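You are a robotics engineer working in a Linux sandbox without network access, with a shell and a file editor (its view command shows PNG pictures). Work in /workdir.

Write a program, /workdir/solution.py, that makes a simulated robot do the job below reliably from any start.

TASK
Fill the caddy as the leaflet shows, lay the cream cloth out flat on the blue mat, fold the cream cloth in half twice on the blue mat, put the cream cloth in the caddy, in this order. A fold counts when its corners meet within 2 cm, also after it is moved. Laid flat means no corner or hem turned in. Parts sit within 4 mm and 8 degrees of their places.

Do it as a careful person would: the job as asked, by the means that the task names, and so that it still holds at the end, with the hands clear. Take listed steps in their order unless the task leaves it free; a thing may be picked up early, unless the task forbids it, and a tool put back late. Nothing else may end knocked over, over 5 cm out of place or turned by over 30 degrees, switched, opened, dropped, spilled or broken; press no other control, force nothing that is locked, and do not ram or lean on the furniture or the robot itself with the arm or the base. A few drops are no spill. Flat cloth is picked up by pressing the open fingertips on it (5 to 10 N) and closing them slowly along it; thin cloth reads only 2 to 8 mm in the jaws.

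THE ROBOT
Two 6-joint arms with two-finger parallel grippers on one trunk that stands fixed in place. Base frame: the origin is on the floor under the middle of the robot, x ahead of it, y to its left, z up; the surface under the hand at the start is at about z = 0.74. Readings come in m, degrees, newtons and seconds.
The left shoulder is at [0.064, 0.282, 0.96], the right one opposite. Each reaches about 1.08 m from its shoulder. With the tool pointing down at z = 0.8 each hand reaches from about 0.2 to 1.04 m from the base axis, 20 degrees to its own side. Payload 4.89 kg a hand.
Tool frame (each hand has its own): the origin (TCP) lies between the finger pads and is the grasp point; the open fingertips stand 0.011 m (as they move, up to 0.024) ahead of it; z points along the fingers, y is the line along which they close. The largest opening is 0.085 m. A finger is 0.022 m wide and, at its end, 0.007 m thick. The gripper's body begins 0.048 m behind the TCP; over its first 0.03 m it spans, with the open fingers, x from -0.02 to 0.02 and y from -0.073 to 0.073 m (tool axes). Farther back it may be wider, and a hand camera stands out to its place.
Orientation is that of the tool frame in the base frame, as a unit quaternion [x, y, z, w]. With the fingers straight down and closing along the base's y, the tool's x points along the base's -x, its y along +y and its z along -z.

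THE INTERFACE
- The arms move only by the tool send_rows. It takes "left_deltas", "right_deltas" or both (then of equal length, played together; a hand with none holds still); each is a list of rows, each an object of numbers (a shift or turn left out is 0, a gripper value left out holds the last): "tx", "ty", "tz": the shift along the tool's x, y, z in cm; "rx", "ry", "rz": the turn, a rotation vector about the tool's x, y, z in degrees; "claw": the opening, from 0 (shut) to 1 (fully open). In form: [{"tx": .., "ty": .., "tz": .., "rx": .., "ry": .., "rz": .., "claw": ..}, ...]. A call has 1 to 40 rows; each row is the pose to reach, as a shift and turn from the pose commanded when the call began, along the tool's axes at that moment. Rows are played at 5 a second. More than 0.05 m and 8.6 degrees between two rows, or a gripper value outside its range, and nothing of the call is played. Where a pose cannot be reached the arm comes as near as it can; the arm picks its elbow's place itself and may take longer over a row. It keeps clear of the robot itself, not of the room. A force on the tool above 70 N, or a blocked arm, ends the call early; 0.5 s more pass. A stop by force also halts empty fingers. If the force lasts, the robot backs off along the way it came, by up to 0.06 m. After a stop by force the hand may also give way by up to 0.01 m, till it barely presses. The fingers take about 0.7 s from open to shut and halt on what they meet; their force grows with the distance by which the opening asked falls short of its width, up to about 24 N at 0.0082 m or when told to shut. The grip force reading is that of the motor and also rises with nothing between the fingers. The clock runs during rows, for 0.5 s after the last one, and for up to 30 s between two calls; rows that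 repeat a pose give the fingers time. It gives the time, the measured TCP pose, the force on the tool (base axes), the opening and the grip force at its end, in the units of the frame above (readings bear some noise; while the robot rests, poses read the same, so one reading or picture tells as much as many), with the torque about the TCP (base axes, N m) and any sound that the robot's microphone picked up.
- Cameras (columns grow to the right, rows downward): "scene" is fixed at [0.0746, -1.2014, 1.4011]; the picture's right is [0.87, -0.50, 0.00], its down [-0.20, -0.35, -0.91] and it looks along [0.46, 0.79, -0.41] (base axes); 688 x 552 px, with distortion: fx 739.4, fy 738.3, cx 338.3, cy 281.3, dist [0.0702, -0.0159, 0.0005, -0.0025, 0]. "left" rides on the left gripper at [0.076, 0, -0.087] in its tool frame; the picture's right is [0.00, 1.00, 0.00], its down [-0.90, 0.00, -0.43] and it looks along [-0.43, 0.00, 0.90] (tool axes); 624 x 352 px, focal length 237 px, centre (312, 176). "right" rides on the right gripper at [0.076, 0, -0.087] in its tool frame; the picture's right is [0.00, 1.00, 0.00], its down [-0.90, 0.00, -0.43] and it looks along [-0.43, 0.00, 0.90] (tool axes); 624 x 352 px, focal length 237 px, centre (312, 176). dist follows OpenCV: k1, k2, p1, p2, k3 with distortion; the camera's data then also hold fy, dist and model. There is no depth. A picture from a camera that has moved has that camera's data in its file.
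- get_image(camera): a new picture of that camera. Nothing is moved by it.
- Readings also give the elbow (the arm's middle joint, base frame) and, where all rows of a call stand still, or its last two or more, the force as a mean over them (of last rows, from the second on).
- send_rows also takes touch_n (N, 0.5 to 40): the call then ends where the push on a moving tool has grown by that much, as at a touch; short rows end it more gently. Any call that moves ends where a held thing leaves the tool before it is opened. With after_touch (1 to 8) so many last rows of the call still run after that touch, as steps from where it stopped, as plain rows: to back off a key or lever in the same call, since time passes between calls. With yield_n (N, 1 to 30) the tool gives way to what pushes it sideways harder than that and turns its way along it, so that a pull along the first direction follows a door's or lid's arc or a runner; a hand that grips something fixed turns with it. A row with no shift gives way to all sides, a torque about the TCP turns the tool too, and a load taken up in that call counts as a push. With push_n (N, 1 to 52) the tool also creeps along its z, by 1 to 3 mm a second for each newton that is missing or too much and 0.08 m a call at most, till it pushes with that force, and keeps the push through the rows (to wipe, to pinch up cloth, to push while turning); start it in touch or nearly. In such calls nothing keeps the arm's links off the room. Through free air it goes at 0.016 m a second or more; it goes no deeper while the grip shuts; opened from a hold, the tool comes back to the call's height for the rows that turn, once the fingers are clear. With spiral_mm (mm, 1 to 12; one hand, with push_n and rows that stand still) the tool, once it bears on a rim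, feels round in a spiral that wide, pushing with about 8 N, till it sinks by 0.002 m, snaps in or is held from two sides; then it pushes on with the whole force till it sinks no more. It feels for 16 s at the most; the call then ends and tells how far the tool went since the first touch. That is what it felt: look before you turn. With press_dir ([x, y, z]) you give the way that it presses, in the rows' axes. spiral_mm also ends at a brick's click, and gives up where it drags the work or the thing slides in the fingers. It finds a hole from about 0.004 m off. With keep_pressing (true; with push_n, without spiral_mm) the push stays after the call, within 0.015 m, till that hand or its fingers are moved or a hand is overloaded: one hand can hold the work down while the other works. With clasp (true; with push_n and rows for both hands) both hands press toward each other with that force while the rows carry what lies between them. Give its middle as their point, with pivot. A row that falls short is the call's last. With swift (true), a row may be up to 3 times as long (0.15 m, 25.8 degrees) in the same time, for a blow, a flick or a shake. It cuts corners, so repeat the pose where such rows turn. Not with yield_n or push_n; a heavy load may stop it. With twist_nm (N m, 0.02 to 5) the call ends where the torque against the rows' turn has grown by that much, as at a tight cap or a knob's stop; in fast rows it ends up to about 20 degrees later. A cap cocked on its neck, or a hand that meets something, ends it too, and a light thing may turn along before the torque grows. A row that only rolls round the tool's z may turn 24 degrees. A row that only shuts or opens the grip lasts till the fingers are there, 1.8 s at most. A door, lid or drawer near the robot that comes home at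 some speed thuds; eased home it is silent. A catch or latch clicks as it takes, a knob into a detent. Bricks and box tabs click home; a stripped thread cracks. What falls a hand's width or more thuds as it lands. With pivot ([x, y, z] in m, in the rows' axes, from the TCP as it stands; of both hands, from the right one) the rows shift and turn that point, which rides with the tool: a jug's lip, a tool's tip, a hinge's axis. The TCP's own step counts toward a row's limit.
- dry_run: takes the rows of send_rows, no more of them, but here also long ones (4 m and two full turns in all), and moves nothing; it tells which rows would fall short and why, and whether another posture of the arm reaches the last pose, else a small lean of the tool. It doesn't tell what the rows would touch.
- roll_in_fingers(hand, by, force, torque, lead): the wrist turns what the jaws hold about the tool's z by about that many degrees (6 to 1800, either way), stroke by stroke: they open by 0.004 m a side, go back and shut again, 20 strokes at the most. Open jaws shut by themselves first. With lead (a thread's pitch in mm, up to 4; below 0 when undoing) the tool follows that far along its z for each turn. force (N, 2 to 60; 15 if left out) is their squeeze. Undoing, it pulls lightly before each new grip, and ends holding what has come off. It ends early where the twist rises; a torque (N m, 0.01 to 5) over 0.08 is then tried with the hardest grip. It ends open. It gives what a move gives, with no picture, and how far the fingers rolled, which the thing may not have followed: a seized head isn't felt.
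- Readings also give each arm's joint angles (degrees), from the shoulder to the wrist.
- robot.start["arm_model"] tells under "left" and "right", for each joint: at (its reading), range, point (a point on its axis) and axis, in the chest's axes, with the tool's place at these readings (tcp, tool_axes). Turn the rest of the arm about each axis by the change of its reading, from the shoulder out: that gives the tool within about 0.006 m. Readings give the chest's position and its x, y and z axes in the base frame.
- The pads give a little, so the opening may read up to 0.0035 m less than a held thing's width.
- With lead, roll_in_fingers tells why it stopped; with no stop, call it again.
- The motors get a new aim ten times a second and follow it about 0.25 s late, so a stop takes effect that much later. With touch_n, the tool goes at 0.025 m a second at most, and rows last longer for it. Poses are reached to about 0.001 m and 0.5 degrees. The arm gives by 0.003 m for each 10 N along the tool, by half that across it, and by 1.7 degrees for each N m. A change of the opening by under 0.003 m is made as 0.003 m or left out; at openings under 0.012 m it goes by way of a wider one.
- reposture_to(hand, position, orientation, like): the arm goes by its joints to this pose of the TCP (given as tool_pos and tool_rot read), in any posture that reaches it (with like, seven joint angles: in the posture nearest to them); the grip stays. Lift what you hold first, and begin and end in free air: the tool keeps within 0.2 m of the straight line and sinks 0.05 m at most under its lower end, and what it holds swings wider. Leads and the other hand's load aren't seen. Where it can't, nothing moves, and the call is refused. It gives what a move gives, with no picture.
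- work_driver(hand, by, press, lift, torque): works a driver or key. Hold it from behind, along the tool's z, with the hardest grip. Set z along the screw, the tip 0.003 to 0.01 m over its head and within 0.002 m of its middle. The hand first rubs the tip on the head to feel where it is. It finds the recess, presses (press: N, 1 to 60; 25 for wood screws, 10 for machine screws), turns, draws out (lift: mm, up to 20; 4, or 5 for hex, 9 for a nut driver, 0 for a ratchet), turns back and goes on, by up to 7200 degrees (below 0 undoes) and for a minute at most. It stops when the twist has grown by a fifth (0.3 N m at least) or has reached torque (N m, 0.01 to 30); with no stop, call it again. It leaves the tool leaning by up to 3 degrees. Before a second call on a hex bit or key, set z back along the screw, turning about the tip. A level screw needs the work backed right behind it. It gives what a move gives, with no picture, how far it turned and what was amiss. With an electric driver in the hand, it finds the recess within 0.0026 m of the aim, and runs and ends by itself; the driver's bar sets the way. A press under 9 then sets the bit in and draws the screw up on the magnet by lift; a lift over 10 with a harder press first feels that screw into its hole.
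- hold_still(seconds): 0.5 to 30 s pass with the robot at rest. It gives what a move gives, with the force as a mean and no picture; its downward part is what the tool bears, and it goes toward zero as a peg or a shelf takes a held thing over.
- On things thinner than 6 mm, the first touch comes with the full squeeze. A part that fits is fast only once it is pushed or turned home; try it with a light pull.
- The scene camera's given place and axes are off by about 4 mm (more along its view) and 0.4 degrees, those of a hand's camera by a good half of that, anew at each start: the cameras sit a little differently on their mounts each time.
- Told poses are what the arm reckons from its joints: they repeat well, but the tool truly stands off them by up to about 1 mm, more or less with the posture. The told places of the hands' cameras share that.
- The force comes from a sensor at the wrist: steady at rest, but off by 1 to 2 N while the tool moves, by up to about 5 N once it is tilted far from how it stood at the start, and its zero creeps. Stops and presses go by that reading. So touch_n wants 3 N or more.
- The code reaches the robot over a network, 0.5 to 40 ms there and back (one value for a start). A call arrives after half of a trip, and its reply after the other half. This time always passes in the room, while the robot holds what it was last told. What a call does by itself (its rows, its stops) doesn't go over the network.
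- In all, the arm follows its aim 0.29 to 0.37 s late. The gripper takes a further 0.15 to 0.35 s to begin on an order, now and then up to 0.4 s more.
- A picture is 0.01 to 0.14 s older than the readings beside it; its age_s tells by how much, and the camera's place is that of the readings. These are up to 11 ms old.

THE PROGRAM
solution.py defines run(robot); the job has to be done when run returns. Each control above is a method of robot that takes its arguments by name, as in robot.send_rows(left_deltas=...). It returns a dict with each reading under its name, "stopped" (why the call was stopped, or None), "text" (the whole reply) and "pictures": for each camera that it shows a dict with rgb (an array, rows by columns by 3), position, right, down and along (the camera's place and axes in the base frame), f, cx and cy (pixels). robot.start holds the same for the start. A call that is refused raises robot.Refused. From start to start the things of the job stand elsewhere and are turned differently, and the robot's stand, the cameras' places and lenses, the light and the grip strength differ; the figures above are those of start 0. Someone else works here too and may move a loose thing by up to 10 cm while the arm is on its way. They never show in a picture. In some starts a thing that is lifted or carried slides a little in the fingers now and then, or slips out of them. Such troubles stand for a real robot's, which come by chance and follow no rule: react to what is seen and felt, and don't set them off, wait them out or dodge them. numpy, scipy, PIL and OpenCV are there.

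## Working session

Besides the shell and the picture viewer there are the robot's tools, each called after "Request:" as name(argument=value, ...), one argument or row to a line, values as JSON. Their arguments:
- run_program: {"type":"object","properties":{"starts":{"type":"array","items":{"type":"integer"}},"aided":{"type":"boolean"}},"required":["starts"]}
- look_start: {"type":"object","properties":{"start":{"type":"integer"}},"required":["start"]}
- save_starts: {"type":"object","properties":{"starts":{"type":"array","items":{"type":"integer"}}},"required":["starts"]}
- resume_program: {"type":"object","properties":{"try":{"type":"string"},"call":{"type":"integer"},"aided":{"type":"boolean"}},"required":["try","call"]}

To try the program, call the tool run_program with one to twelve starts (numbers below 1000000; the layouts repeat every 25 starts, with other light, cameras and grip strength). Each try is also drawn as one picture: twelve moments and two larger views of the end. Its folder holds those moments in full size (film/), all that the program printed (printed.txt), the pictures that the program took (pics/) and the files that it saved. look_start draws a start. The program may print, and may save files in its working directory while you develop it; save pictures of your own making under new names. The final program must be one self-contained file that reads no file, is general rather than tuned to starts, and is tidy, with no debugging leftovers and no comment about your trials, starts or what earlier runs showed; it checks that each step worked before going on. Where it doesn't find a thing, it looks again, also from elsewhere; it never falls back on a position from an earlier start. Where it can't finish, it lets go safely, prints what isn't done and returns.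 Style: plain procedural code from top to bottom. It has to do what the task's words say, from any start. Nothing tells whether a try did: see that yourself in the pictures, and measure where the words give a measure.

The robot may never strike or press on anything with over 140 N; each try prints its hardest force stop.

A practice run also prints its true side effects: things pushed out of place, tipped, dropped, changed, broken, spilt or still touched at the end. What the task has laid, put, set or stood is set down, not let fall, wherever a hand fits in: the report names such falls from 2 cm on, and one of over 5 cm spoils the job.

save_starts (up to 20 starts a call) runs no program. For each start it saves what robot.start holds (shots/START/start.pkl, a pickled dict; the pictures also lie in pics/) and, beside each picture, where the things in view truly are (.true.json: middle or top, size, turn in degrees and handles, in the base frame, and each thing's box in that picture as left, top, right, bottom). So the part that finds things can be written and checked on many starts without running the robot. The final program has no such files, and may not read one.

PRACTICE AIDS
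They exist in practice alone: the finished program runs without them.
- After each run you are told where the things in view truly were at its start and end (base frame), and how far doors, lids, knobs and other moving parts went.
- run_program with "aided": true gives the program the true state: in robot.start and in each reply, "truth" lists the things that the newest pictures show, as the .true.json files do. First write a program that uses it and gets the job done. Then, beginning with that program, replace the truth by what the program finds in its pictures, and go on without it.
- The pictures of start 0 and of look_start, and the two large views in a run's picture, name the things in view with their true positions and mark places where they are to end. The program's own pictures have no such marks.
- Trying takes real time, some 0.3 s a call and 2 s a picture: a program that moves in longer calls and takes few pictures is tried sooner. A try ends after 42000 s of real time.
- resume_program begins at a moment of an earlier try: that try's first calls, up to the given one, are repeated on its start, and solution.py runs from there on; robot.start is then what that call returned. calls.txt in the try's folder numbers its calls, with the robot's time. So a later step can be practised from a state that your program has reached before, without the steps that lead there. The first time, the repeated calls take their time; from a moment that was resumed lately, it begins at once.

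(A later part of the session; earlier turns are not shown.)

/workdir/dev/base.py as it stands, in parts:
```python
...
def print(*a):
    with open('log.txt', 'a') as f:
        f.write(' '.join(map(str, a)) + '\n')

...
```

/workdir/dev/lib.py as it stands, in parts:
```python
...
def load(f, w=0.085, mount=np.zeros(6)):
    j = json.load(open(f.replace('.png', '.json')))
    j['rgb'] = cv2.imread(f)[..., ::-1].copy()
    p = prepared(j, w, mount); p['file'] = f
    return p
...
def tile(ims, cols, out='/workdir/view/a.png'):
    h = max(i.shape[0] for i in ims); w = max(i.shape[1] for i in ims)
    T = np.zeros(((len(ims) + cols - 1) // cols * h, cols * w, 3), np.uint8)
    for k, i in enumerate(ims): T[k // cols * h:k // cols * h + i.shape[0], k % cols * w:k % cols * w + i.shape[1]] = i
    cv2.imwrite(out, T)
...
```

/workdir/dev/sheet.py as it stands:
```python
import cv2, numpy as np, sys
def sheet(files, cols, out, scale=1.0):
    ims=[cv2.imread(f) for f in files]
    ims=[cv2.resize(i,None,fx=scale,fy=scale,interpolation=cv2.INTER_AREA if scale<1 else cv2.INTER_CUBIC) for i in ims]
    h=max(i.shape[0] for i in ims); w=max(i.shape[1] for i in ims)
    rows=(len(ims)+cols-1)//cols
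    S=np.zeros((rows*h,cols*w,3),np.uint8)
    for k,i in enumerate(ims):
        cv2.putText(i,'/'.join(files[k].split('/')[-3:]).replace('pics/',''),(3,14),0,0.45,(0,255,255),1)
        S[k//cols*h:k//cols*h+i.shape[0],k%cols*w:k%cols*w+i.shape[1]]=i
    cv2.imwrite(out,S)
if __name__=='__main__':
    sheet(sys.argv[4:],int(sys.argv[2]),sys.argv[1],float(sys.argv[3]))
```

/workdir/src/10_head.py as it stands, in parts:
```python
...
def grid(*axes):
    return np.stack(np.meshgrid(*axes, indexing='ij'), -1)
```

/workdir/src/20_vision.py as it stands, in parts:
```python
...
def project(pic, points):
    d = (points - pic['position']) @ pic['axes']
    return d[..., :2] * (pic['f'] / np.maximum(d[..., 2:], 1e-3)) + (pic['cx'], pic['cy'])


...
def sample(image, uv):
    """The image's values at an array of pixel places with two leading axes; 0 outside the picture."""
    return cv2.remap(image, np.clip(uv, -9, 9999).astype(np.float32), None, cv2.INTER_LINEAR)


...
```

Request:
run_program(
  starts=[6,7,18,4,8,9,11,14],
  aided=true,
)

```text
start 6: the program ran to its end; ended at 160 s after 91 calls; force stops 0; side effects: none; picture: runs/037_start6/film.png
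truly, at the start (base frame, m): blue starch bottle middle [1.03, 0.228, 0.803], turned 91.0 degrees; yellow stain stick middle [0.815, 0.379, 0.786], turned 153.0 degrees; round clothes brush middle [0.958, 0.242, 0.793], turned 84.0 degrees; green lint roll middle [0.954, 0.357, 0.79], turned 74.0 degrees; orange stopper middle [0.817, 0.234, 0.752], turned -113.0 degrees; cream cloth middle [0.666, 0.322, 0.739], its own corners [[0.543, 0.481, 0.688], [0.544, 0.143, 0.73], [0.819, 0.182, 0.742], [0.781, 0.501, 0.741]], 93% lying open; blue mat top [0.775, -0.055, 0.744], turned -90.0 degrees; caddy top [0.723, -0.425, 0.744], turned -90.0 degrees; caddy middle [0.76, -0.425, 0.772], turned -90.0 degrees
truly, at the end (base frame, m): blue starch bottle middle [0.868, -0.332, 0.808], turned 135.0 degrees; yellow stain stick middle [0.868, -0.39, 0.791], turned -162.0 degrees; round clothes brush middle [0.721, -0.064, 0.763], turned 118.0 degrees; green lint roll middle [0.954, 0.357, 0.79], turned 74.0 degrees; orange stopper middle [0.817, 0.234, 0.752], turned -113.0 degrees; cream cloth middle [0.666, 0.322, 0.739], its own corners [[0.543, 0.481, 0.688], [0.544, 0.143, 0.73], [0.819, 0.182, 0.742], [0.781, 0.501, 0.741]], 93% lying open; blue mat top [0.775, -0.055, 0.744], turned -90.0 degrees; caddy top [0.723, -0.425, 0.744], turned -90.0 degrees; leaflet middle [1.134, -0.143, 0.873], turned -92.0 degrees
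Not done: the clothes brush does not stand

start 7: the program ran to its end; ended at 302 s after 164 calls; force stops 0; side effects: none; picture: runs/037_start7/film.png
truly, at the start (base frame, m): blue starch bottle middle [0.774, 0.258, 0.803], turned -73.0 degrees; yellow stain stick middle [0.764, 0.402, 0.786], turned -116.0 degrees; round clothes brush middle [0.853, 0.402, 0.793], turned 63.0 degrees; green lint roll middle [0.734, 0.169, 0.79], turned -22.0 degrees; orange stopper middle [0.87, 0.218, 0.752], turned -172.0 degrees; cream cloth middle [0.564, 0.284, 0.738], its own corners [[0.443, 0.468, 0.712], [0.446, 0.127, 0.695], [0.69, 0.106, 0.741], [0.705, 0.447, 0.741]], 95% lying open; blue mat top [0.675, -0.105, 0.744], turned -90.0 degrees; caddy top [0.623, -0.475, 0.744], turned -90.0 degrees; caddy middle [0.66, -0.475, 0.772], turned -90.0 degrees; leaflet middle [1.021, -0.072, 0.873], turned -91.0 degrees
truly, at the end (base frame, m): blue starch bottle middle [0.767, -0.381, 0.808], turned -24.0 degrees; yellow stain stick middle [0.768, -0.441, 0.791], turned -70.0 degrees; round clothes brush middle [0.767, -0.502, 0.798], turned 107.0 degrees; green lint roll middle [0.771, -0.566, 0.795], turned 18.0 degrees; orange stopper middle [0.77, -0.566, 0.843], turned -128.0 degrees; cream cloth middle [0.564, 0.284, 0.738], its own corners [[0.443, 0.468, 0.712], [0.446, 0.127, 0.695], [0.69, 0.106, 0.741], [0.705, 0.447, 0.741]], 95% lying open; blue mat top [0.675, -0.105, 0.744], turned -90.0 degrees; caddy top [0.623, -0.475, 0.744], turned -90.0 degrees; caddy middle [0.66, -0.475, 0.772], turned -90.0 degrees

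start 18: the program ran to its end; ended at 296 s after 163 calls; force stops 0; side effects: none; picture: runs/037_start18/film.png
truly, at the start (base frame, m): blue starch bottle middle [0.941, 0.138, 0.803], turned 56.0 degrees; yellow stain stick middle [0.891, 0.354, 0.786], turned -137.0 degrees; round clothes brush middle [0.9, 0.267, 0.793], turned 124.0 degrees; green lint roll middle [0.96, 0.354, 0.79], turned 3.0 degrees; orange stopper middle [0.848, 0.174, 0.752], turned -172.0 degrees; cream cloth middle [0.667, 0.247, 0.739], its own corners [[0.544, 0.43, 0.715], [0.547, 0.09, 0.698], [0.795, 0.07, 0.745], [0.809, 0.411, 0.741]], 96% lying open; blue mat top [0.775, -0.105, 0.744], turned -90.0 degrees; caddy top [0.723, -0.475, 0.744], turned -90.0 degrees
truly, at the end (base frame, m): blue starch bottle middle [0.868, -0.382, 0.808], turned 101.0 degrees; yellow stain stick middle [0.868, -0.44, 0.791], turned -92.0 degrees; round clothes brush middle [0.868, -0.501, 0.798], turned 170.0 degrees; green lint roll middle [0.871, -0.566, 0.795], turned 54.0 degrees; orange stopper middle [0.871, -0.566, 0.843], turned -127.0 degrees; cream cloth middle [0.667, 0.247, 0.739], its own corners [[0.544, 0.43, 0.715], [0.547, 0.09, 0.698], [0.795, 0.07, 0.745], [0.809, 0.411, 0.741]], 96% lying open; blue mat top [0.775, -0.105, 0.744], turned -90.0 degrees; caddy top [0.723, -0.475, 0.744], turned -90.0 degrees; caddy middle [0.76, -0.475, 0.772], turned -90.0 degrees

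start 4: the program ran to its end; ended at 280 s after 153 calls; force stops 0; side effects: none; picture: runs/037_start4/film.png
truly, at the start (base frame, m): blue starch bottle middle [0.716, 0.271, 0.803], turned 68.0 degrees; yellow stain stick middle [0.926, 0.381, 0.786], turned 6.0 degrees; round clothes brush middle [0.797, 0.227, 0.793], turned 91.0 degrees; green lint roll middle [0.858, 0.297, 0.79], turned -24.0 degrees; orange stopper middle [0.736, 0.377, 0.752], turned -155.0 degrees; cream cloth middle [0.567, 0.287, 0.739], its own corners [[0.445, 0.455, 0.701], [0.443, 0.12, 0.715], [0.709, 0.124, 0.745], [0.696, 0.456, 0.741]], 94% lying open; blue mat top [0.675, -0.055, 0.744], turned -90.0 degrees; caddy top [0.623, -0.425, 0.744], turned -90.0 degrees; caddy middle [0.66, -0.425, 0.772], turned -90.0 degrees
truly, at the end (base frame, m): blue starch bottle middle [0.768, -0.332, 0.808], turned 112.0 degrees; yellow stain stick middle [0.768, -0.39, 0.791], turned 51.0 degrees; round clothes brush middle [0.768, -0.452, 0.798], turned 135.0 degrees; green lint roll middle [0.771, -0.516, 0.795], turned 18.0 degrees; orange stopper middle [0.771, -0.516, 0.843], turned -110.0 degrees; cream cloth middle [0.568, 0.287, 0.739], its own corners [[0.446, 0.455, 0.7], [0.443, 0.12, 0.715], [0.709, 0.124, 0.745], [0.696, 0.457, 0.741]], 95% lying open; blue mat top [0.675, -0.055, 0.744], turned -90.0 degrees; caddy top [0.623, -0.425, 0.744], turned -90.0 degrees; caddy middle [0.66, -0.425, 0.772], turned -90.0 degrees

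start 8: the program ran to its end; ended at 285 s after 153 calls; force stops 0; side effects: none; picture: runs/037_start8/film.png
truly, at the start (base frame, m): blue starch bottle middle [0.69, 0.08, 0.803], turned 168.0 degrees; yellow stain stick middle [0.706, 0.294, 0.786], turned 30.0 degrees; round clothes brush middle [0.642, 0.35, 0.794], turned -88.0 degrees; green lint roll middle [0.854, 0.265, 0.79], turned 151.0 degrees; orange stopper middle [0.759, 0.211, 0.752], turned -45.0 degrees; cream cloth middle [0.52, 0.176, 0.739], its own corners [[0.393, 0.337, 0.694], [0.394, -0.002, 0.732], [0.672, 0.019, 0.745], [0.637, 0.354, 0.74]], 98% lying open; blue mat top [0.625, -0.155, 0.744], turned -90.0 degrees; caddy top [0.573, -0.525, 0.744], turned -90.0 degrees; caddy middle [0.61, -0.525, 0.772], turned -90.0 degrees; leaflet middle [0.953, -0.189, 0.873], turned -94.0 degrees
truly, at the end (base frame, m): blue starch bottle middle [0.718, -0.431, 0.808], turned -147.0 degrees; yellow stain stick middle [0.718, -0.49, 0.791], turned 75.0 degrees; round clothes brush middle [0.718, -0.552, 0.798], turned -44.0 degrees; green lint roll middle [0.721, -0.616, 0.795], turned -162.0 degrees; orange stopper middle [0.721, -0.616, 0.843], turned -1.0 degrees; cream cloth middle [0.52, 0.176, 0.739], its own corners [[0.394, 0.337, 0.693], [0.394, -0.002, 0.732], [0.672, 0.019, 0.745], [0.637, 0.357, 0.741]], 98% lying open; blue mat top [0.625, -0.155, 0.744], turned -90.0 degrees; caddy top [0.573, -0.525, 0.744], turned -90.0 degrees; caddy middle [0.61, -0.525, 0.772], turned -90.0 degrees

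start 9: the program ran to its end; ended at 270 s after 153 calls; force stops 0; side effects: none; picture: runs/037_start9/film.png
truly, at the start (base frame, m): blue starch bottle middle [0.924, 0.105, 0.803], turned -161.0 degrees; yellow stain stick middle [0.784, 0.079, 0.786], turned 73.0 degrees; round clothes brush middle [0.828, 0.219, 0.793], turned -81.0 degrees; green lint roll middle [0.817, 0.144, 0.79], turned 40.0 degrees; orange stopper middle [0.915, 0.241, 0.752], turned -5.0 degrees; cream cloth middle [0.639, 0.214, 0.74], its own corners [[0.511, 0.404, 0.741], [0.489, 0.065, 0.719], [0.758, 0.03, 0.745], [0.791, 0.369, 0.741]], 100% lying open; blue mat top [0.725, -0.155, 0.744], turned -90.0 degrees; caddy top [0.673, -0.525, 0.744], turned -90.0 degrees
truly, at the end (base frame, m): blue starch bottle middle [0.818, -0.432, 0.808], turned -117.0 degrees; yellow stain stick middle [0.818, -0.492, 0.791], turned 117.0 degrees; round clothes brush middle [0.818, -0.552, 0.798], turned -36.0 degrees; green lint roll middle [0.821, -0.616, 0.795], turned 90.0 degrees; orange stopper middle [0.821, -0.616, 0.843], turned 41.0 degrees; cream cloth middle [0.639, 0.214, 0.74], its own corners [[0.511, 0.404, 0.741], [0.489, 0.065, 0.719], [0.758, 0.03, 0.745], [0.791, 0.369, 0.741]], 100% lying open; blue mat top [0.725, -0.155, 0.744], turned -90.0 degrees; caddy top [0.673, -0.525, 0.744], turned -90.0 degrees; caddy middle [0.71, -0.525, 0.772], turned -90.0 degrees

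start 11: the program ran to its end; ended at 290 s after 157 calls; force stops 0; side effects: none; picture: runs/037_start11/film.png
truly, at the start (base frame, m): blue starch bottle middle [0.768, 0.124, 0.803], turned 41.0 degrees; yellow stain stick middle [0.832, 0.078, 0.786], turned 136.0 degrees; round clothes brush middle [0.819, 0.288, 0.793], turned -156.0 degrees; green lint roll middle [0.745, 0.288, 0.79], turned -86.0 degrees; orange stopper middle [0.68, 0.193, 0.752], turned -84.0 degrees; cream cloth middle [0.526, 0.208, 0.74], its own corners [[0.397, 0.397, 0.737], [0.397, 0.06, 0.699], [0.646, 0.027, 0.745], [0.677, 0.364, 0.741]], 100% lying open; blue mat top [0.625, -0.155, 0.744], turned -90.0 degrees; caddy top [0.573, -0.525, 0.744], turned -90.0 degrees; caddy middle [0.61, -0.525, 0.772], turned -90.0 degrees
truly, at the end (base frame, m): blue starch bottle middle [0.719, -0.432, 0.808], turned 86.0 degrees; yellow stain stick middle [0.719, -0.491, 0.791], turned -179.0 degrees; round clothes brush middle [0.718, -0.552, 0.798], turned -110.0 degrees; green lint roll middle [0.721, -0.616, 0.795], turned -41.0 degrees; orange stopper middle [0.721, -0.616, 0.843], turned -38.0 degrees; cream cloth middle [0.526, 0.208, 0.74], its own corners [[0.397, 0.397, 0.737], [0.398, 0.06, 0.699], [0.646, 0.027, 0.745], [0.677, 0.364, 0.741]], 100% lying open; blue mat top [0.625, -0.155, 0.744], turned -90.0 degrees; caddy top [0.573, -0.525, 0.744], turned -90.0 degrees; caddy middle [0.61, -0.525, 0.772], turned -90.0 degrees

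start 14: the program ran to its end; ended at 281 s after 155 calls; force stops 0; side effects: none; picture: runs/037_start14/film.png
truly, at the start (base frame, m): blue starch bottle middle [0.95, 0.272, 0.803], turned 148.0 degrees; yellow stain stick middle [0.709, 0.385, 0.786], turned 141.0 degrees; round clothes brush middle [0.723, 0.308, 0.794], turned -139.0 degrees; green lint roll middle [0.863, 0.305, 0.79], turned 80.0 degrees; orange stopper middle [0.772, 0.221, 0.752], turned 68.0 degrees; cream cloth middle [0.575, 0.284, 0.74], its own corners [[0.44, 0.448, 0.705], [0.443, 0.111, 0.733], [0.722, 0.126, 0.745], [0.696, 0.46, 0.741]], 99% lying open; blue mat top [0.675, -0.055, 0.744], turned -90.0 degrees; caddy top [0.623, -0.425, 0.744], turned -90.0 degrees
truly, at the end (base frame, m): blue starch bottle middle [0.767, -0.331, 0.808], turned -168.0 degrees; yellow stain stick middle [0.767, -0.39, 0.791], turned -174.0 degrees; round clothes brush middle [0.768, -0.452, 0.798], turned -94.0 degrees; green lint roll middle [0.771, -0.516, 0.795], turned 126.0 degrees; orange stopper middle [0.771, -0.516, 0.843], turned 114.0 degrees; cream cloth middle [0.575, 0.284, 0.74], its own corners [[0.44, 0.448, 0.705], [0.443, 0.111, 0.733], [0.722, 0.126, 0.745], [0.696, 0.462, 0.741]], 99% lying open; blue mat top [0.675, -0.055, 0.744], turned -90.0 degrees; caddy top [0.623, -0.425, 0.744], turned -90.0 degrees; caddy middle [0.66, -0.425, 0.772], turned -90.0 degrees
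```

```bash
cd /workdir; grep -h "TROUBLE\|SLID\|NOT SEEN\|push\|short" runs/037_start*/log.txt; echo; tail -22 runs/037_start6/log.txt; grep -h "down\|  roll" runs/037_start{7,18,4}/log.txt
```

```text
 236.3   push [-0.0012 -0.0001 -0.002 ] [-2.5  0.8  7.2] [0.14 0.07 0.01]
 156.2    SLID in hand 0.4506 0.5367
 218.4 TROUBLE stopped in row 4 (right hand): the held thing left the tool; the commanded pose is now the measured one [array([0.5603, 0.2766, 0.9788]), array([ 0.7748, -0.084 ,  0.8998])]
 153.2 TROUBLE stopped in row 14 (left hand): the held thing left the tool; the commanded pose is now the measured one [array([ 0.7755, -0.0349,  0.8481]), array([ 0.5997, -0.4148,  0.9798])]
 159.8 TROUBLE the clothes brush does not stand [array([0.5596, 0.2875, 0.9791]), array([ 0.7794, -0.0719,  1.04  ])]
  80.5 TROUBLE stopped in row 5 (right hand): the held thing left the tool; the commanded pose is now the measured one [array([0.5588, 0.2756, 0.9796]), array([ 0.6772, -0.1225,  0.8755])]
 155.3    SLID in hand 0.4071 0.6377

 113.9   grip right [ 0.7746 -0.0343  0.819 ] z [ 0.  0. -1.] yaw 45 room 0.1766
 118.2    fit stain stick 1681 0.8854 [-0.0001  0.0003  1.    ]
 118.2   close [ 0.7742 -0.0337  0.744 ] shift [-0.0004  0.0006 -0.    ] axis [-0.0001  0.0003  1.    ] | err [-0.8 -0.7 -0. ] tilt 0
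 123.8   width 0.0242 27.7
 123.8   carry 0.02
 128.7    foot 0.9436 0.5669
 128.7   held [-0.345  -0.0616 -0.1356] [ 0.0044 -0.0018  1.    ] | err [ 0.2 -1.2  0.3] tilt 1
 128.7   caddy [0.2929 0.1894 0.    ] 0.8663 | err [ 0.4 -0.5  0. ] tilt 0
 133.5   down True -0.0002581 [0.2 0.3 1.5] [ 0.01  0.03 -0.01]
 137.5 seated? stain stick 0.66009367
 137.5   in | err [ 0.4 -1.5  0. ] tilt 0
 137.5 PART clothes brush
 137.5   grip left [0.9578 0.241  0.825 ] z [ 0.2241  0.1294 -0.9659] yaw 30 room 0.0402
 142.0    fit clothes brush 2946 0.716 [0.0017 0.0037 1.    ]
 142.0   close [0.9579 0.2395 0.7401] shift [ 0.0001 -0.0013  0.0001] axis [0.0017 0.0037 1.    ] | err [-0.  -2.3  0.1] tilt 0
 147.9   width 0.0382 27.9
 149.6   carry 0.02
 153.2 TROUBLE stopped in row 14 (left hand): the held thing left the tool; the commanded pose is now the measured one [array([ 0.7755, -0.0349,  0.8481]), array([ 0.5997, -0.4148,  0.9798])]
 159.8    fit clothes brush 347.9 0.52 [ 0.0003  0.0004 -1.    ]
 159.8   saw clothes brush [ 0.6979 -0.0776  0.8496] [ 0.0003  0.0004 -1.    ]
 159.8 TROUBLE the clothes brush does not stand [array([0.5596, 0.2875, 0.9791]), array([ 0.7794, -0.0719,  1.04  ])]
 159.8 GAVE UP the clothes brush does not stand
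 107.1   down True 0.00118 [-0.3 -0.1  1.4] [ 0.04 -0.05  0.02]
 154.5   down True -0.0003651 [ 0.1 -0.1  0.6] [ 0.01 -0.07  0.01]
 201.9   down True -1.596e-05 [-0.2 -0.7  1.6] [-0.04  0.02 -0.02]
 248.3   down True -0.001114 [ 0.2  0.3 -0.6] [-0.01  0.02  0.  ]
 290.4   roll [-0.5254 -0.2946  0.    ] 0.8873 | err [-0.3 -0.   0. ] tilt 0
 295.1   down True -0.005545 [0.2 0.8 8. ] [ 0.02  0.17 -0.04]
  86.3   down True -2.43e-05 [-0.1 -0.1  1.4] [ 0.02 -0.02  0.  ]
 133.7   down True -0.0003402 [0.1 0.  1.5] [ 0.01 -0.01 -0.01]
 179.6   down True -0.0002731 [0.3 0.  1. ] [-0.01  0.06 -0.01]
 244.3   down True -0.0005458 [-0.2  0.   0.3] [0.01 0.05 0.  ]
 285.7   roll [ 0.219  -0.9826  0.    ] 0.8537 | err [-0.1  0.2  0. ] tilt 0
 289.9   down True -0.001078 [0.7 0.2 0. ] [ 0.01  0.08 -0.01]
  86.3   down True 0.0001532 [-1.1  0.5  0.6] [-0.12 -0.08  0.03]
 134.4   down True -0.0001991 [-0.2  0.1  0.9] [-0.03 -0.05  0.04]
 178.7   down True -5.187e-06 [-1.1  0.5  1.4] [-0.03 -0.13  0.03]
 227.4   down True -0.00142 [-1.  -0.1 -0.5] [ 0.01 -0.12  0.01]
 270.0   roll [-0.2934 -0.0787  0.    ] 0.84 | err [0.  0.6 0. ] tilt 0
 274.2   down True -0.001616 [-0.4  0.   0.3] [-0.01 -0.07  0.01]
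```

```bash
cd /workdir; ls runs/021_start{10,35,60}/pics runs/026_start10/pics runs/013_start135/pics | grep -v json | tr '\n' ' '; cat runs/021_start10/log.txt | cut -c1-220 | head -50
```

```text
runs/013_start135/pics: 000_left.png 000_right.png 000_scene.png 024_scene.png 029_right.png 036_right.png 038_right.png 039_scene.png  runs/021_start10/pics: 000_left.png 000_right.png 000_scene.png 020_right.png 025_left.png 029_left.png 038_right.png 044_right.png 049_right.png  runs/021_start35/pics: 000_left.png 000_right.png 000_scene.png 019_right.png 023_left.png 026_left.png 034_right.png 040_right.png 045_right.png  runs/021_start60/pics: 000_left.png 000_right.png 000_scene.png 020_right.png 026_left.png 030_left.png 039_right.png 048_right.png 053_right.png  runs/026_start10/pics: 040_right.png 042_right.png 047_right.png 050_right.png 053_scene.png 055_right.png 059_right.png    CLOTH  [[0.437, 0.417, 0.719], [0.464, 0.079, 0.741], [0.745, 0.101, 0.746], [0.709, 0.44, 0.741]] 1.0 0.746
[11s sim 7.8] slid stop=None
     l [0.7551, 0.3028, 0.7572] F[-1.2, -2.1, 5.7] w0.0708 g1.2 | r [0.5001, -0.2548, 0.9798] F[0.1, -0.3, 0.3] w0.0852 g0.0 |
   CLOTH  [[0.491, 0.47, 0.741], [0.504, 0.13, 0.741], [0.786, 0.132, 0.741], [0.773, 0.473, 0.741]] 1.0 0.742
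    closed 21.3 l: w0.0024 g6.7 z0.7652 Fz6.3 r: w0.0024 g3.9 z0.7656 Fz8.6 
    again 24.4 l: w0.002 g31.9 z0.7653 Fz2.2 r: w0.002 g31.7 z0.7659 Fz0.8 
[95s sim 38.8] fold1 stop=None
     l [0.6753, 0.1955, 0.9993] F[-0.8, -0.8, 0.1] w0.0852 g0.2 | r [0.7346, -0.1552, 0.9804] F[0.1, -0.1, 0.3] w0.0852 g0.1 |
   CLOTH  [[0.537, 0.072, 0.745], [0.535, -0.269, 0.745], [0.536, -0.276, 0.745], [0.542, 0.064, 0.745]] 0.53 0.757
edges 0.5250000000000001 0.6680000000000001 -0.10225000000000001 -0.10599999999999982
    closed 50.3 l: w0.002 g8.0 z0.7691 Fz7.7 r: w0.0016 g31.6 z0.7718 Fz7.0 
    again 53.2 l: w0.0016 g31.9 z0.7694 Fz0.7 r: w0.0016 g31.5 z0.7718 Fz7.4 
[[-1.0, -9.0], [4.0, 16.0], [2.0, 14.0], [-4.0, -12.0]]
   hang [ 0.54  -0.299  0.756] [[-7, 23, 0], [5, -16, 2], [2, -16, -2], [-2, 8, -1]] spread 40 open 0.09 top 0.929
[]
   laid [ 0.541 -0.238  0.746] [[-8, 3, -1], [4, -1, 2], [2, -4, 1], [2, 1, 0]] spread 13 open 0.26 top 0.769
[]
[194s sim 69.9] fold2 stop=None
     l [0.6754, 0.1954, 0.9996] F[-0.7, 0.0, 0.7] w0.0848 g0.0 | r [0.7344, -0.1554, 0.9801] F[-0.2, -0.3, 0.3] w0.0852 g0.1 |
   CLOTH  [[0.533, -0.234, 0.745], [0.545, -0.238, 0.748], [0.542, -0.241, 0.747], [0.543, -0.237, 0.746]] 0.27 0.771
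   fold2 [ 0.541 -0.238  0.746] [[-8, 3, -1], [4, -1, 2], [1, -4, 1], [2, 1, 0]] spread 13 open 0.27 top 0.771
    edge 76.2 l: w0.0848 g0.1 z0.9998 Fz0.0 r: w0.0 g0.7 z0.7707 Fz6.8 
    again 79.3 l: w0.0848 g0.1 z0.9997 Fz0.3 r: w0.0 g25.3 z0.7711 Fz2.1 
   edge [ 0.54  -0.236  0.747] [[-7, 2, -2], [4, -1, 1], [1, -2, 1], [3, -1, -1]] spread 11 open 0.27 top 0.766
   laid [ 0.541 -0.237  0.746] [[-8, 3, -1], [4, -1, 2], [0, -1, 1], [2, 0, 0]] spread 13 open 0.27 top 0.766
[]
   end [ 0.541 -0.237  0.746] [[-8, 3, -1], [4, -1, 2], [0, -1, 1], [2, 0, 0]] spread 13 open 0.27 top 0.766
```

```bash
cd /workdir; python3 dev/sheet.py view/a.png 2 1.6 runs/021_start10/pics/{020_right,025_left,029_left,038_right}.png runs/026_start10/pics/{042_right,059_right}.png
```

```text
(no output)
```

View /workdir/view/a.png

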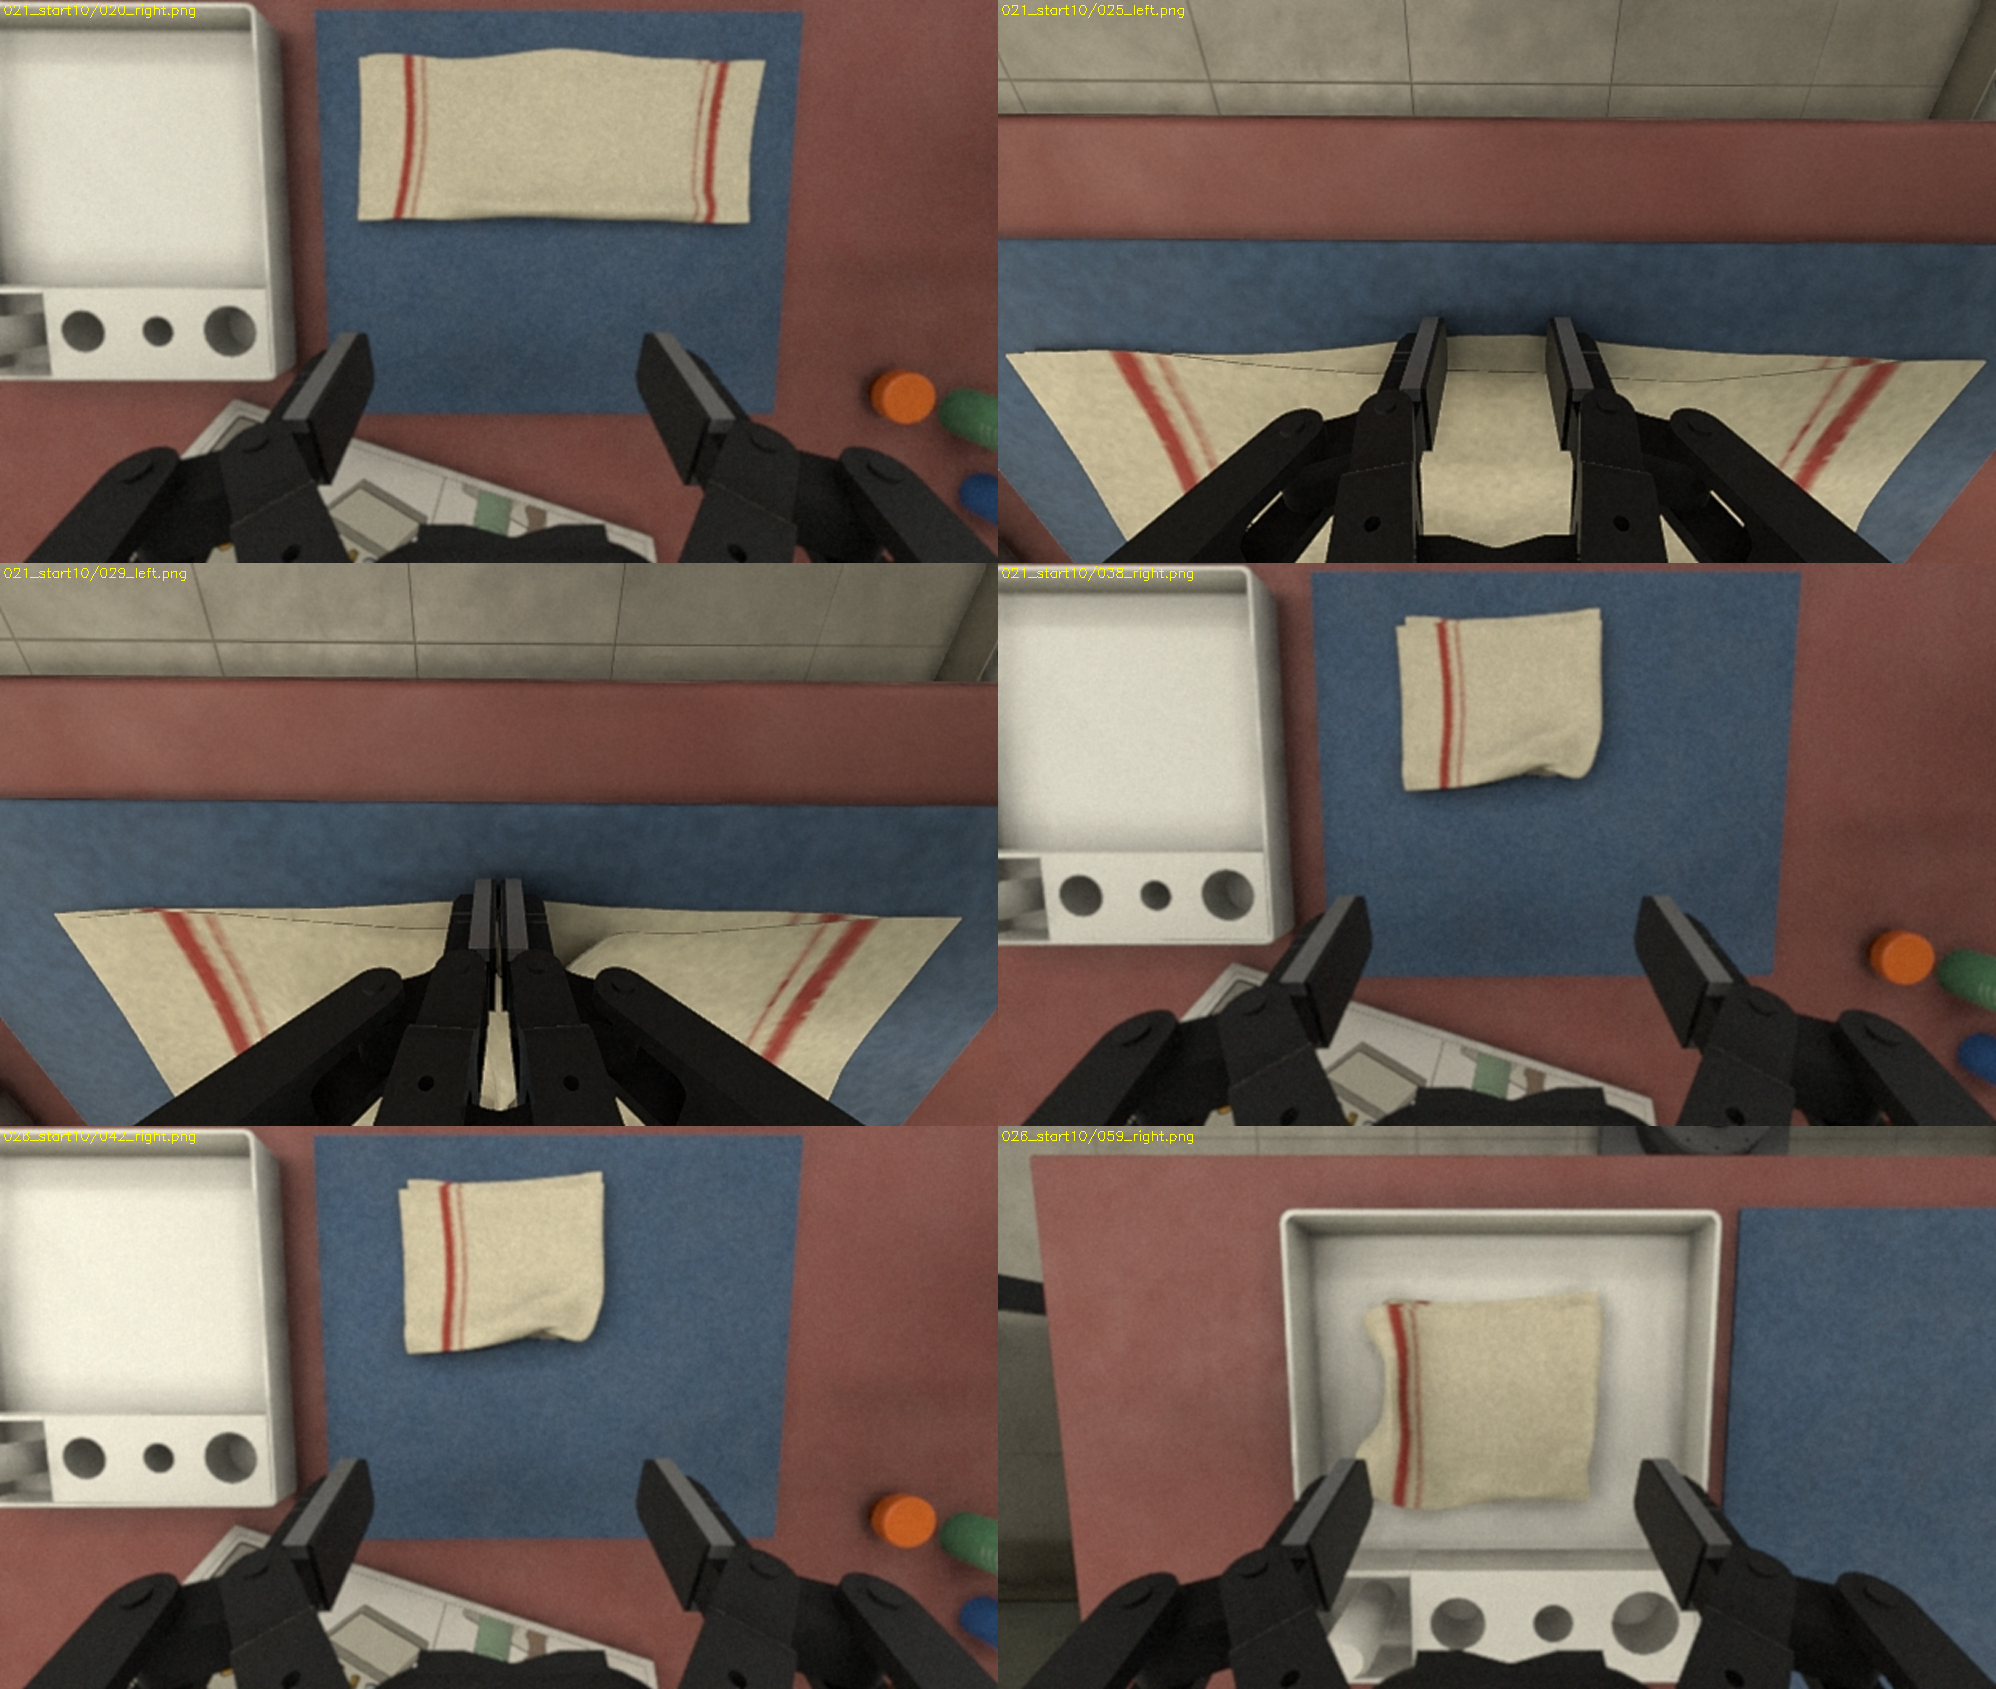

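```bash
cd /workdir; for s in 35 60 85 110 135; do echo "== $s"; grep -v "^\[\]\|^\[.*sim\|^     l" runs/021_start$s/log.txt | sed -n 3,14p | cut -c1-170; done; python3 - <<'EOF'
import json, glob, numpy as np
np.set_printoptions(precision=0, suppress=True, linewidth=200)
for s in range(25):
    for f in glob.glob(f'shots/{s}/pics/000_scene.true.json'):
        T = {t['name'] + ('t' if 'top' in t else ''): t for t in json.load(open(f))['things']}
        C = np.array(T['cream cloth']['own_corners']); m = np.array(T['blue matt']['top'])
        print(s, ((C - m)[:, :2] * 1000).ravel(), 'z', (C[:, 2] - 0.74) * 1000, T['cream cloth']['lies_open'], 'far edge', round(np.linalg.norm(C[2] - C[3]) * 1000))
EOF
```

```text
== 35
    closed 17.5 l: w0.002 g33.7 z0.7649 Fz6.9 r: w0.002 g33.4 z0.7653 Fz6.3 
   CLOTH  [[0.537, 0.069, 0.745], [0.539, -0.273, 0.745], [0.557, -0.285, 0.745], [0.539, 0.056, 0.745]] 0.52 0.769
edges 0.5370000000000001 0.6780000000000002 -0.10825 -0.10749999999999982
    closed 40.1 l: w0.0016 g33.4 z0.7703 Fz7.5 r: w0.0016 g33.6 z0.7714 Fz7.0 
[[-5.0, -19.0], [-8.0, 21.0], [-7.0, 12.0], [5.0, -10.0]]
   hang [ 0.6   -0.259  0.752] [[-45, -21, -7], [-72, -25, 19], [83, 24, -7], [33, 23, -7]] spread 164 open 0.13 top 0.924
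   laid [ 0.596 -0.237  0.745] [[-53, -6, 0], [-77, 22, 0], [94, -18, 0], [36, 2, 0]] spread 175 open 0.36 top 0.787
   CLOTH  [[0.543, -0.243, 0.745], [0.519, -0.215, 0.745], [0.691, -0.256, 0.745], [0.632, -0.235, 0.745]] 0.37 0.781
   fold2 [ 0.596 -0.237  0.745] [[-53, -6, 0], [-77, 22, 0], [95, -19, 0], [36, 2, 0]] spread 176 open 0.37 top 0.781
    edge 62.4 l: w0.0852 g0.0 z0.9996 Fz-0.1 r: w0.0024 g7.2 z0.7708 Fz8.7 
    again 65.0 l: w0.0852 g0.1 z0.9996 Fz-0.3 r: w0.0016 g34.1 z0.7738 Fz7.9 
   edge [ 0.596 -0.24   0.745] [[-53, -3, 0], [-83, 31, 0], [100, -33, 0], [37, 6, 0]] spread 193 open 0.39 top 0.77
== 60
    closed 18.8 l: w0.0021 g10.8 z0.7648 Fz6.7 r: w0.0021 g28.1 z0.7654 Fz7.7 
    again 21.6 l: w0.0021 g27.9 z0.7649 Fz2.1 r: w0.0021 g27.4 z0.7654 Fz7.5 
   CLOTH  [[0.535, 0.07, 0.745], [0.535, -0.271, 0.745], [0.536, -0.279, 0.745], [0.538, 0.062, 0.745]] 0.53 0.758
edges 0.5250000000000001 0.6680000000000001 -0.10450000000000001 -0.10349999999999981
    closed 47.7 l: w0.0032 g2.9 z0.769 Fz6.0 r: w0.0067 g4.0 z0.7717 Fz9.3 
    again 50.5 l: w0.0017 g27.8 z0.7695 Fz0.3 r: w0.0021 g27.9 z0.772 Fz1.1 
[[6.0, -15.0], [13.0, 13.0], [26.0, 4.0], [18.0, -3.0]]
   hang [ 0.617 -0.286  0.753] [[-51, 18, 6], [-51, -36, 8], [48, -22, -8], [56, 39, -8]] spread 131 open 0.14 top 0.931
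   laid [ 0.63  -0.228  0.746] [[-56, 7, -1], [-66, -8, -1], [76, -34, 1], [46, 33, -1]] spread 144 open 0.27 top 0.784
   CLOTH  [[0.574, -0.221, 0.745], [0.563, -0.237, 0.745], [0.705, -0.263, 0.746], [0.676, -0.195, 0.745]] 0.29 0.785
   fold2 [ 0.63  -0.229  0.745] [[-56, 8, 0], [-67, -8, 0], [75, -34, 1], [46, 34, 0]] spread 144 open 0.29 top 0.785
    edge 74.1 l: w0.0848 g0.0 z1.0001 Fz-0.2 r: w0.0067 g12.3 z0.7715 Fz9.6 
== 85
    closed 22.1 l: w0.0019 g13.7 z0.7649 Fz6.2 r: w0.0015 g36.9 z0.7653 Fz7.0 
    again 29.1 l: w0.0019 g8.5 z0.765 Fz1.9 r: w0.0015 g36.7 z0.7653 Fz7.1 
   CLOTH  [[0.536, 0.068, 0.745], [0.539, -0.273, 0.745], [0.556, -0.286, 0.745], [0.537, 0.055, 0.745]] 0.52 0.768
edges 0.5359 0.6740000000000002 -0.109 -0.10899999999999982
    closed 54.3 l: w0.0019 g36.9 z0.7696 Fz7.0 r: w0.0019 g8.2 z0.7712 Fz5.6 
    again 57.4 l: w0.0019 g37.0 z0.7696 Fz7.2 r: w0.0015 g37.0 z0.7715 Fz-0.5 
    second 59.0 l: w0.0161 g0.1 z0.7703 Fz1.6 r: w0.0015 g36.6 z0.7716 Fz-0.4 
['left hand out of reach, approached as far as the arm can: row 5 (row 5: the arm would meet the other arm; short by 0.003 m and 0.0 degrees)']
    again 61.6 l: w0.0015 g37.0 z0.7701 Fz0.6 r: w0.0015 g37.2 z0.7716 Fz-0.6 
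[[-7.0, -20.0], [-9.0, 23.0], [-11.0, 15.0], [2.0, -8.0]]
   hang [ 0.536 -0.107  0.745] [[-7, 154, 0], [-6, -143, 0], [9, -164, 0], [3, 154, 0]] spread 318 open 0.46 top 0.776
['left hand out of reach, approached as far as the arm can: row 1 (row 1: the arm would meet the other arm; short by 0.012 m and 0.0 degrees)']
== 110
    closed 15.8 l: w0.002 g42.2 z0.7654 Fz6.6 r: w0.0017 g41.6 z0.7652 Fz6.1 
   CLOTH  [[0.535, 0.071, 0.745], [0.536, -0.271, 0.745], [0.541, -0.281, 0.745], [0.537, 0.061, 0.745]] 0.53 0.758
edges 0.5290000000000001 0.6710000000000003 -0.10500000000000001 -0.10449999999999982
    closed 43.3 l: w0.002 g11.0 z0.7695 Fz9.9 r: w0.002 g41.4 z0.7715 Fz11.4 
    again 46.4 l: w0.0017 g41.8 z0.7696 Fz2.4 r: w0.002 g41.6 z0.7715 Fz11.3 
[[6.0, -16.0], [8.0, 14.0], [8.0, 17.0], [5.0, -14.0]]
   hang [ 0.582 -0.286  0.752] [[-37, -4, 0], [-37, -45, 15], [6, 5, -7], [68, 42, -7]] spread 138 open 0.12 top 0.926
   laid [ 0.584 -0.244  0.745] [[-47, 11, 0], [-39, 10, 0], [21, -22, 0], [66, 3, 0]] spread 113 open 0.28 top 0.775
   CLOTH  [[0.537, -0.233, 0.745], [0.545, -0.234, 0.745], [0.605, -0.266, 0.745], [0.65, -0.241, 0.745]] 0.29 0.775
   fold2 [ 0.584 -0.244  0.745] [[-47, 11, 0], [-39, 10, 0], [21, -22, 0], [66, 3, 0]] spread 113 open 0.29 top 0.775
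    edge 70.9 l: w0.0853 g0.2 z0.9999 Fz0.3 r: w0.0 g33.9 z0.7697 Fz7.5 
   edge [ 0.585 -0.243  0.745] [[-48, 10, 0], [-39, 13, 1], [22, -26, 0], [65, 2, 0]] spread 113 open 0.3 top 0.775
== 135
    closed 21.4 l: w0.0025 g6.6 z0.7652 Fz6.8 r: w0.0025 g5.8 z0.7645 Fz6.8 
    again 28.5 l: w0.002 g38.2 z0.7653 Fz2.5 r: w0.002 g8.3 z0.7648 Fz1.1 
   CLOTH  [[0.536, 0.068, 0.745], [0.539, -0.273, 0.745], [0.558, -0.287, 0.745], [0.537, 0.054, 0.745]] 0.52 0.769
edges 0.5330000000000001 0.6740000000000002 -0.1095 -0.10849999999999982
    closed 52.0 l: w0.0011 g36.5 z0.7694 Fz8.0 r: w0.0025 g37.9 z0.7713 Fz7.4 
    second 59.6 l: w0.002 g6.1 z0.7693 Fz3.6 r: w0.002 g37.9 z0.7713 Fz7.7 
    again 62.2 l: w0.0017 g37.5 z0.7694 Fz2.5 r: w0.002 g38.0 z0.7713 Fz7.4 
[[-9.0, -21.0], [4.0, 23.0], [18.0, 9.0], [10.0, -1.0]]
   hang [ 0.568 -0.193  0.759] [[-29, 13, 2], [-32, -26, 24], [28, 2, -14], [33, 12, -14]] spread 85 open 0.09 top 0.931
['left hand out of reach, approached as far as the arm can: row 15 (row 15: the arm would meet the other arm; short by 0.012 m and 0.0 degrees)']
   laid [ 0.564 -0.214  0.754] [[-31, 3, -1], [-30, -31, 20], [29, 9, -9], [32, 19, -9]] spread 85 open 0.1 top 0.922
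['left hand out of reach, approached as far as the arm can: row 4 (row 4: the arm would meet the other arm; short by 0.013 m and 0.0 degrees)']
0 [-226.  532. -229.  195.   16.  158.   50.  497.] z [  1. -43.   5.   1.] 0.99 far edge 341
1 [-234.  550. -234.  209.   33.  204.   29.  545.] z [-29. -26.   6.   1.] 0.99 far edge 341
2 [-175.  448. -168.  221.  -36.  211.  -10.  443.] z [3. 1. 1. 1.] 0.41 far edge 233
3 [-175.  448. -168.  221.  -36.  211.  -10.  443.] z [3. 1. 1. 1.] 0.41 far edge 233
4 [-230.  510. -232.  175.   34.  179.   21.  511.] z [-39. -25.   5.   1.] 0.94 far edge 332
5 [-230.  501. -232.  161.   37.  167.   20.  508.] z [-40. -23.   5.   1.] 0.96 far edge 341
6 [-232.  536. -231.  198.   44.  237.    6.  556.] z [-52. -10.   2.   1.] 0.93 far edge 321
7 [-232.  573. -229.  232.   15.  211.   30.  552.] z [-28. -45.   1.   1.] 0.95 far edge 341
8 [-232.  492. -231.  153.   47.  174.   12.  509.] z [-46.  -8.   5.   0.] 0.98 far edge 337
9 [-214.  559. -236.  220.   33.  185.   66.  524.] z [  1. -21.   5.   1.] 1.0 far edge 341
10 [-238.  522. -211.  184.   70.  206.   34.  545.] z [-21.   1.   6.   1.] 1.0 far edge 341
11 [-228.  552. -228.  215.   21.  182.   52.  519.] z [ -3. -41.   5.   1.] 1.0 far edge 338
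12 [-230.  570. -233.  232.   27.  219.   20.  557.] z [-24. -33.   1.   1.] 0.94 far edge 338
13 [-234.  528. -235.  187.   31.  169.   43.  510.] z [-11. -27.   5.   1.] 1.0 far edge 341
14 [-235.  503. -232.  166.   47.  181.   21.  515.] z [-35.  -7.   5.   1.] 0.99 far edge 335
15 [-232.  516. -227.  175.   18.  159.   27.  494.] z [-30. -44.   5.   1.] 0.94 far edge 335
16 [-227.  556. -235.  216.   30.  204.   31.  501.] z [ -1. -26.   6.  31.] 0.95 far edge 298
17 [-231.  552. -230.  215.   13.  184.   40.  523.] z [-19. -47.   5.   1.] 0.96 far edge 340
18 [-231.  535. -228.  195.   20.  175.   34.  516.] z [-25. -42.   5.   1.] 0.96 far edge 341
19 [-234.  557. -231.  218.   48.  224.   35.  556.] z [-23.  -3.   1.   1.] 1.0 far edge 332
20 [-232.  521. -234.  181.   32.  170.   36.  510.] z [-24. -27.   5.   1.] 1.0 far edge 340
21 [-230.  514. -232.  174.   27.  156.   38.  498.] z [-23. -33.   5.   1.] 0.99 far edge 342
22 [-231.  521. -234.  181.   44.  177.   39.  519.] z [-23. -10.   5.   1.] 1.0 far edge 342
23 [-229.  515. -232.  175.   31.  179.   15.  520.] z [-45. -29.   5.   1.] 0.95 far edge 341
24 [-229.  524. -230.  184.   26.  178.   23.  520.] z [-39. -36.   5.   1.] 0.95 far edge 342
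```

```bash
cd /workdir; cat > dev/t15.py <<'EOF'
exec(open('/workdir/dev/lib.py').read())
def ortho(pic, c, half, z, res):
    P = grid(c[0] + np.arange(-half[0], half[0], res), c[1] + np.arange(-half[1], half[1], res), [z])[:, :, 0]
    return sample(pic['rgb'], project(pic, P))[..., ::-1].clip(0, 255).astype(np.uint8)
if __name__ == '__main__':
    ims = []
    for f in ['runs/021_start10/pics/025_left.png', 'runs/021_start110/pics/023_left.png', 'runs/021_start35/pics/023_left.png']:
        if not os.path.exists(f): print(os.listdir(os.path.dirname(f))); continue
        p = load(f)
        im = ortho(p, (0.54, -0.105), (0.025, 0.19), 0.7455, 0.0002)
        ims.append(cv2.resize(im, None, fx=1, fy=2))
    tile(ims, 1)
EOF
python3 dev/t15.py
```

```text
(no output)
```

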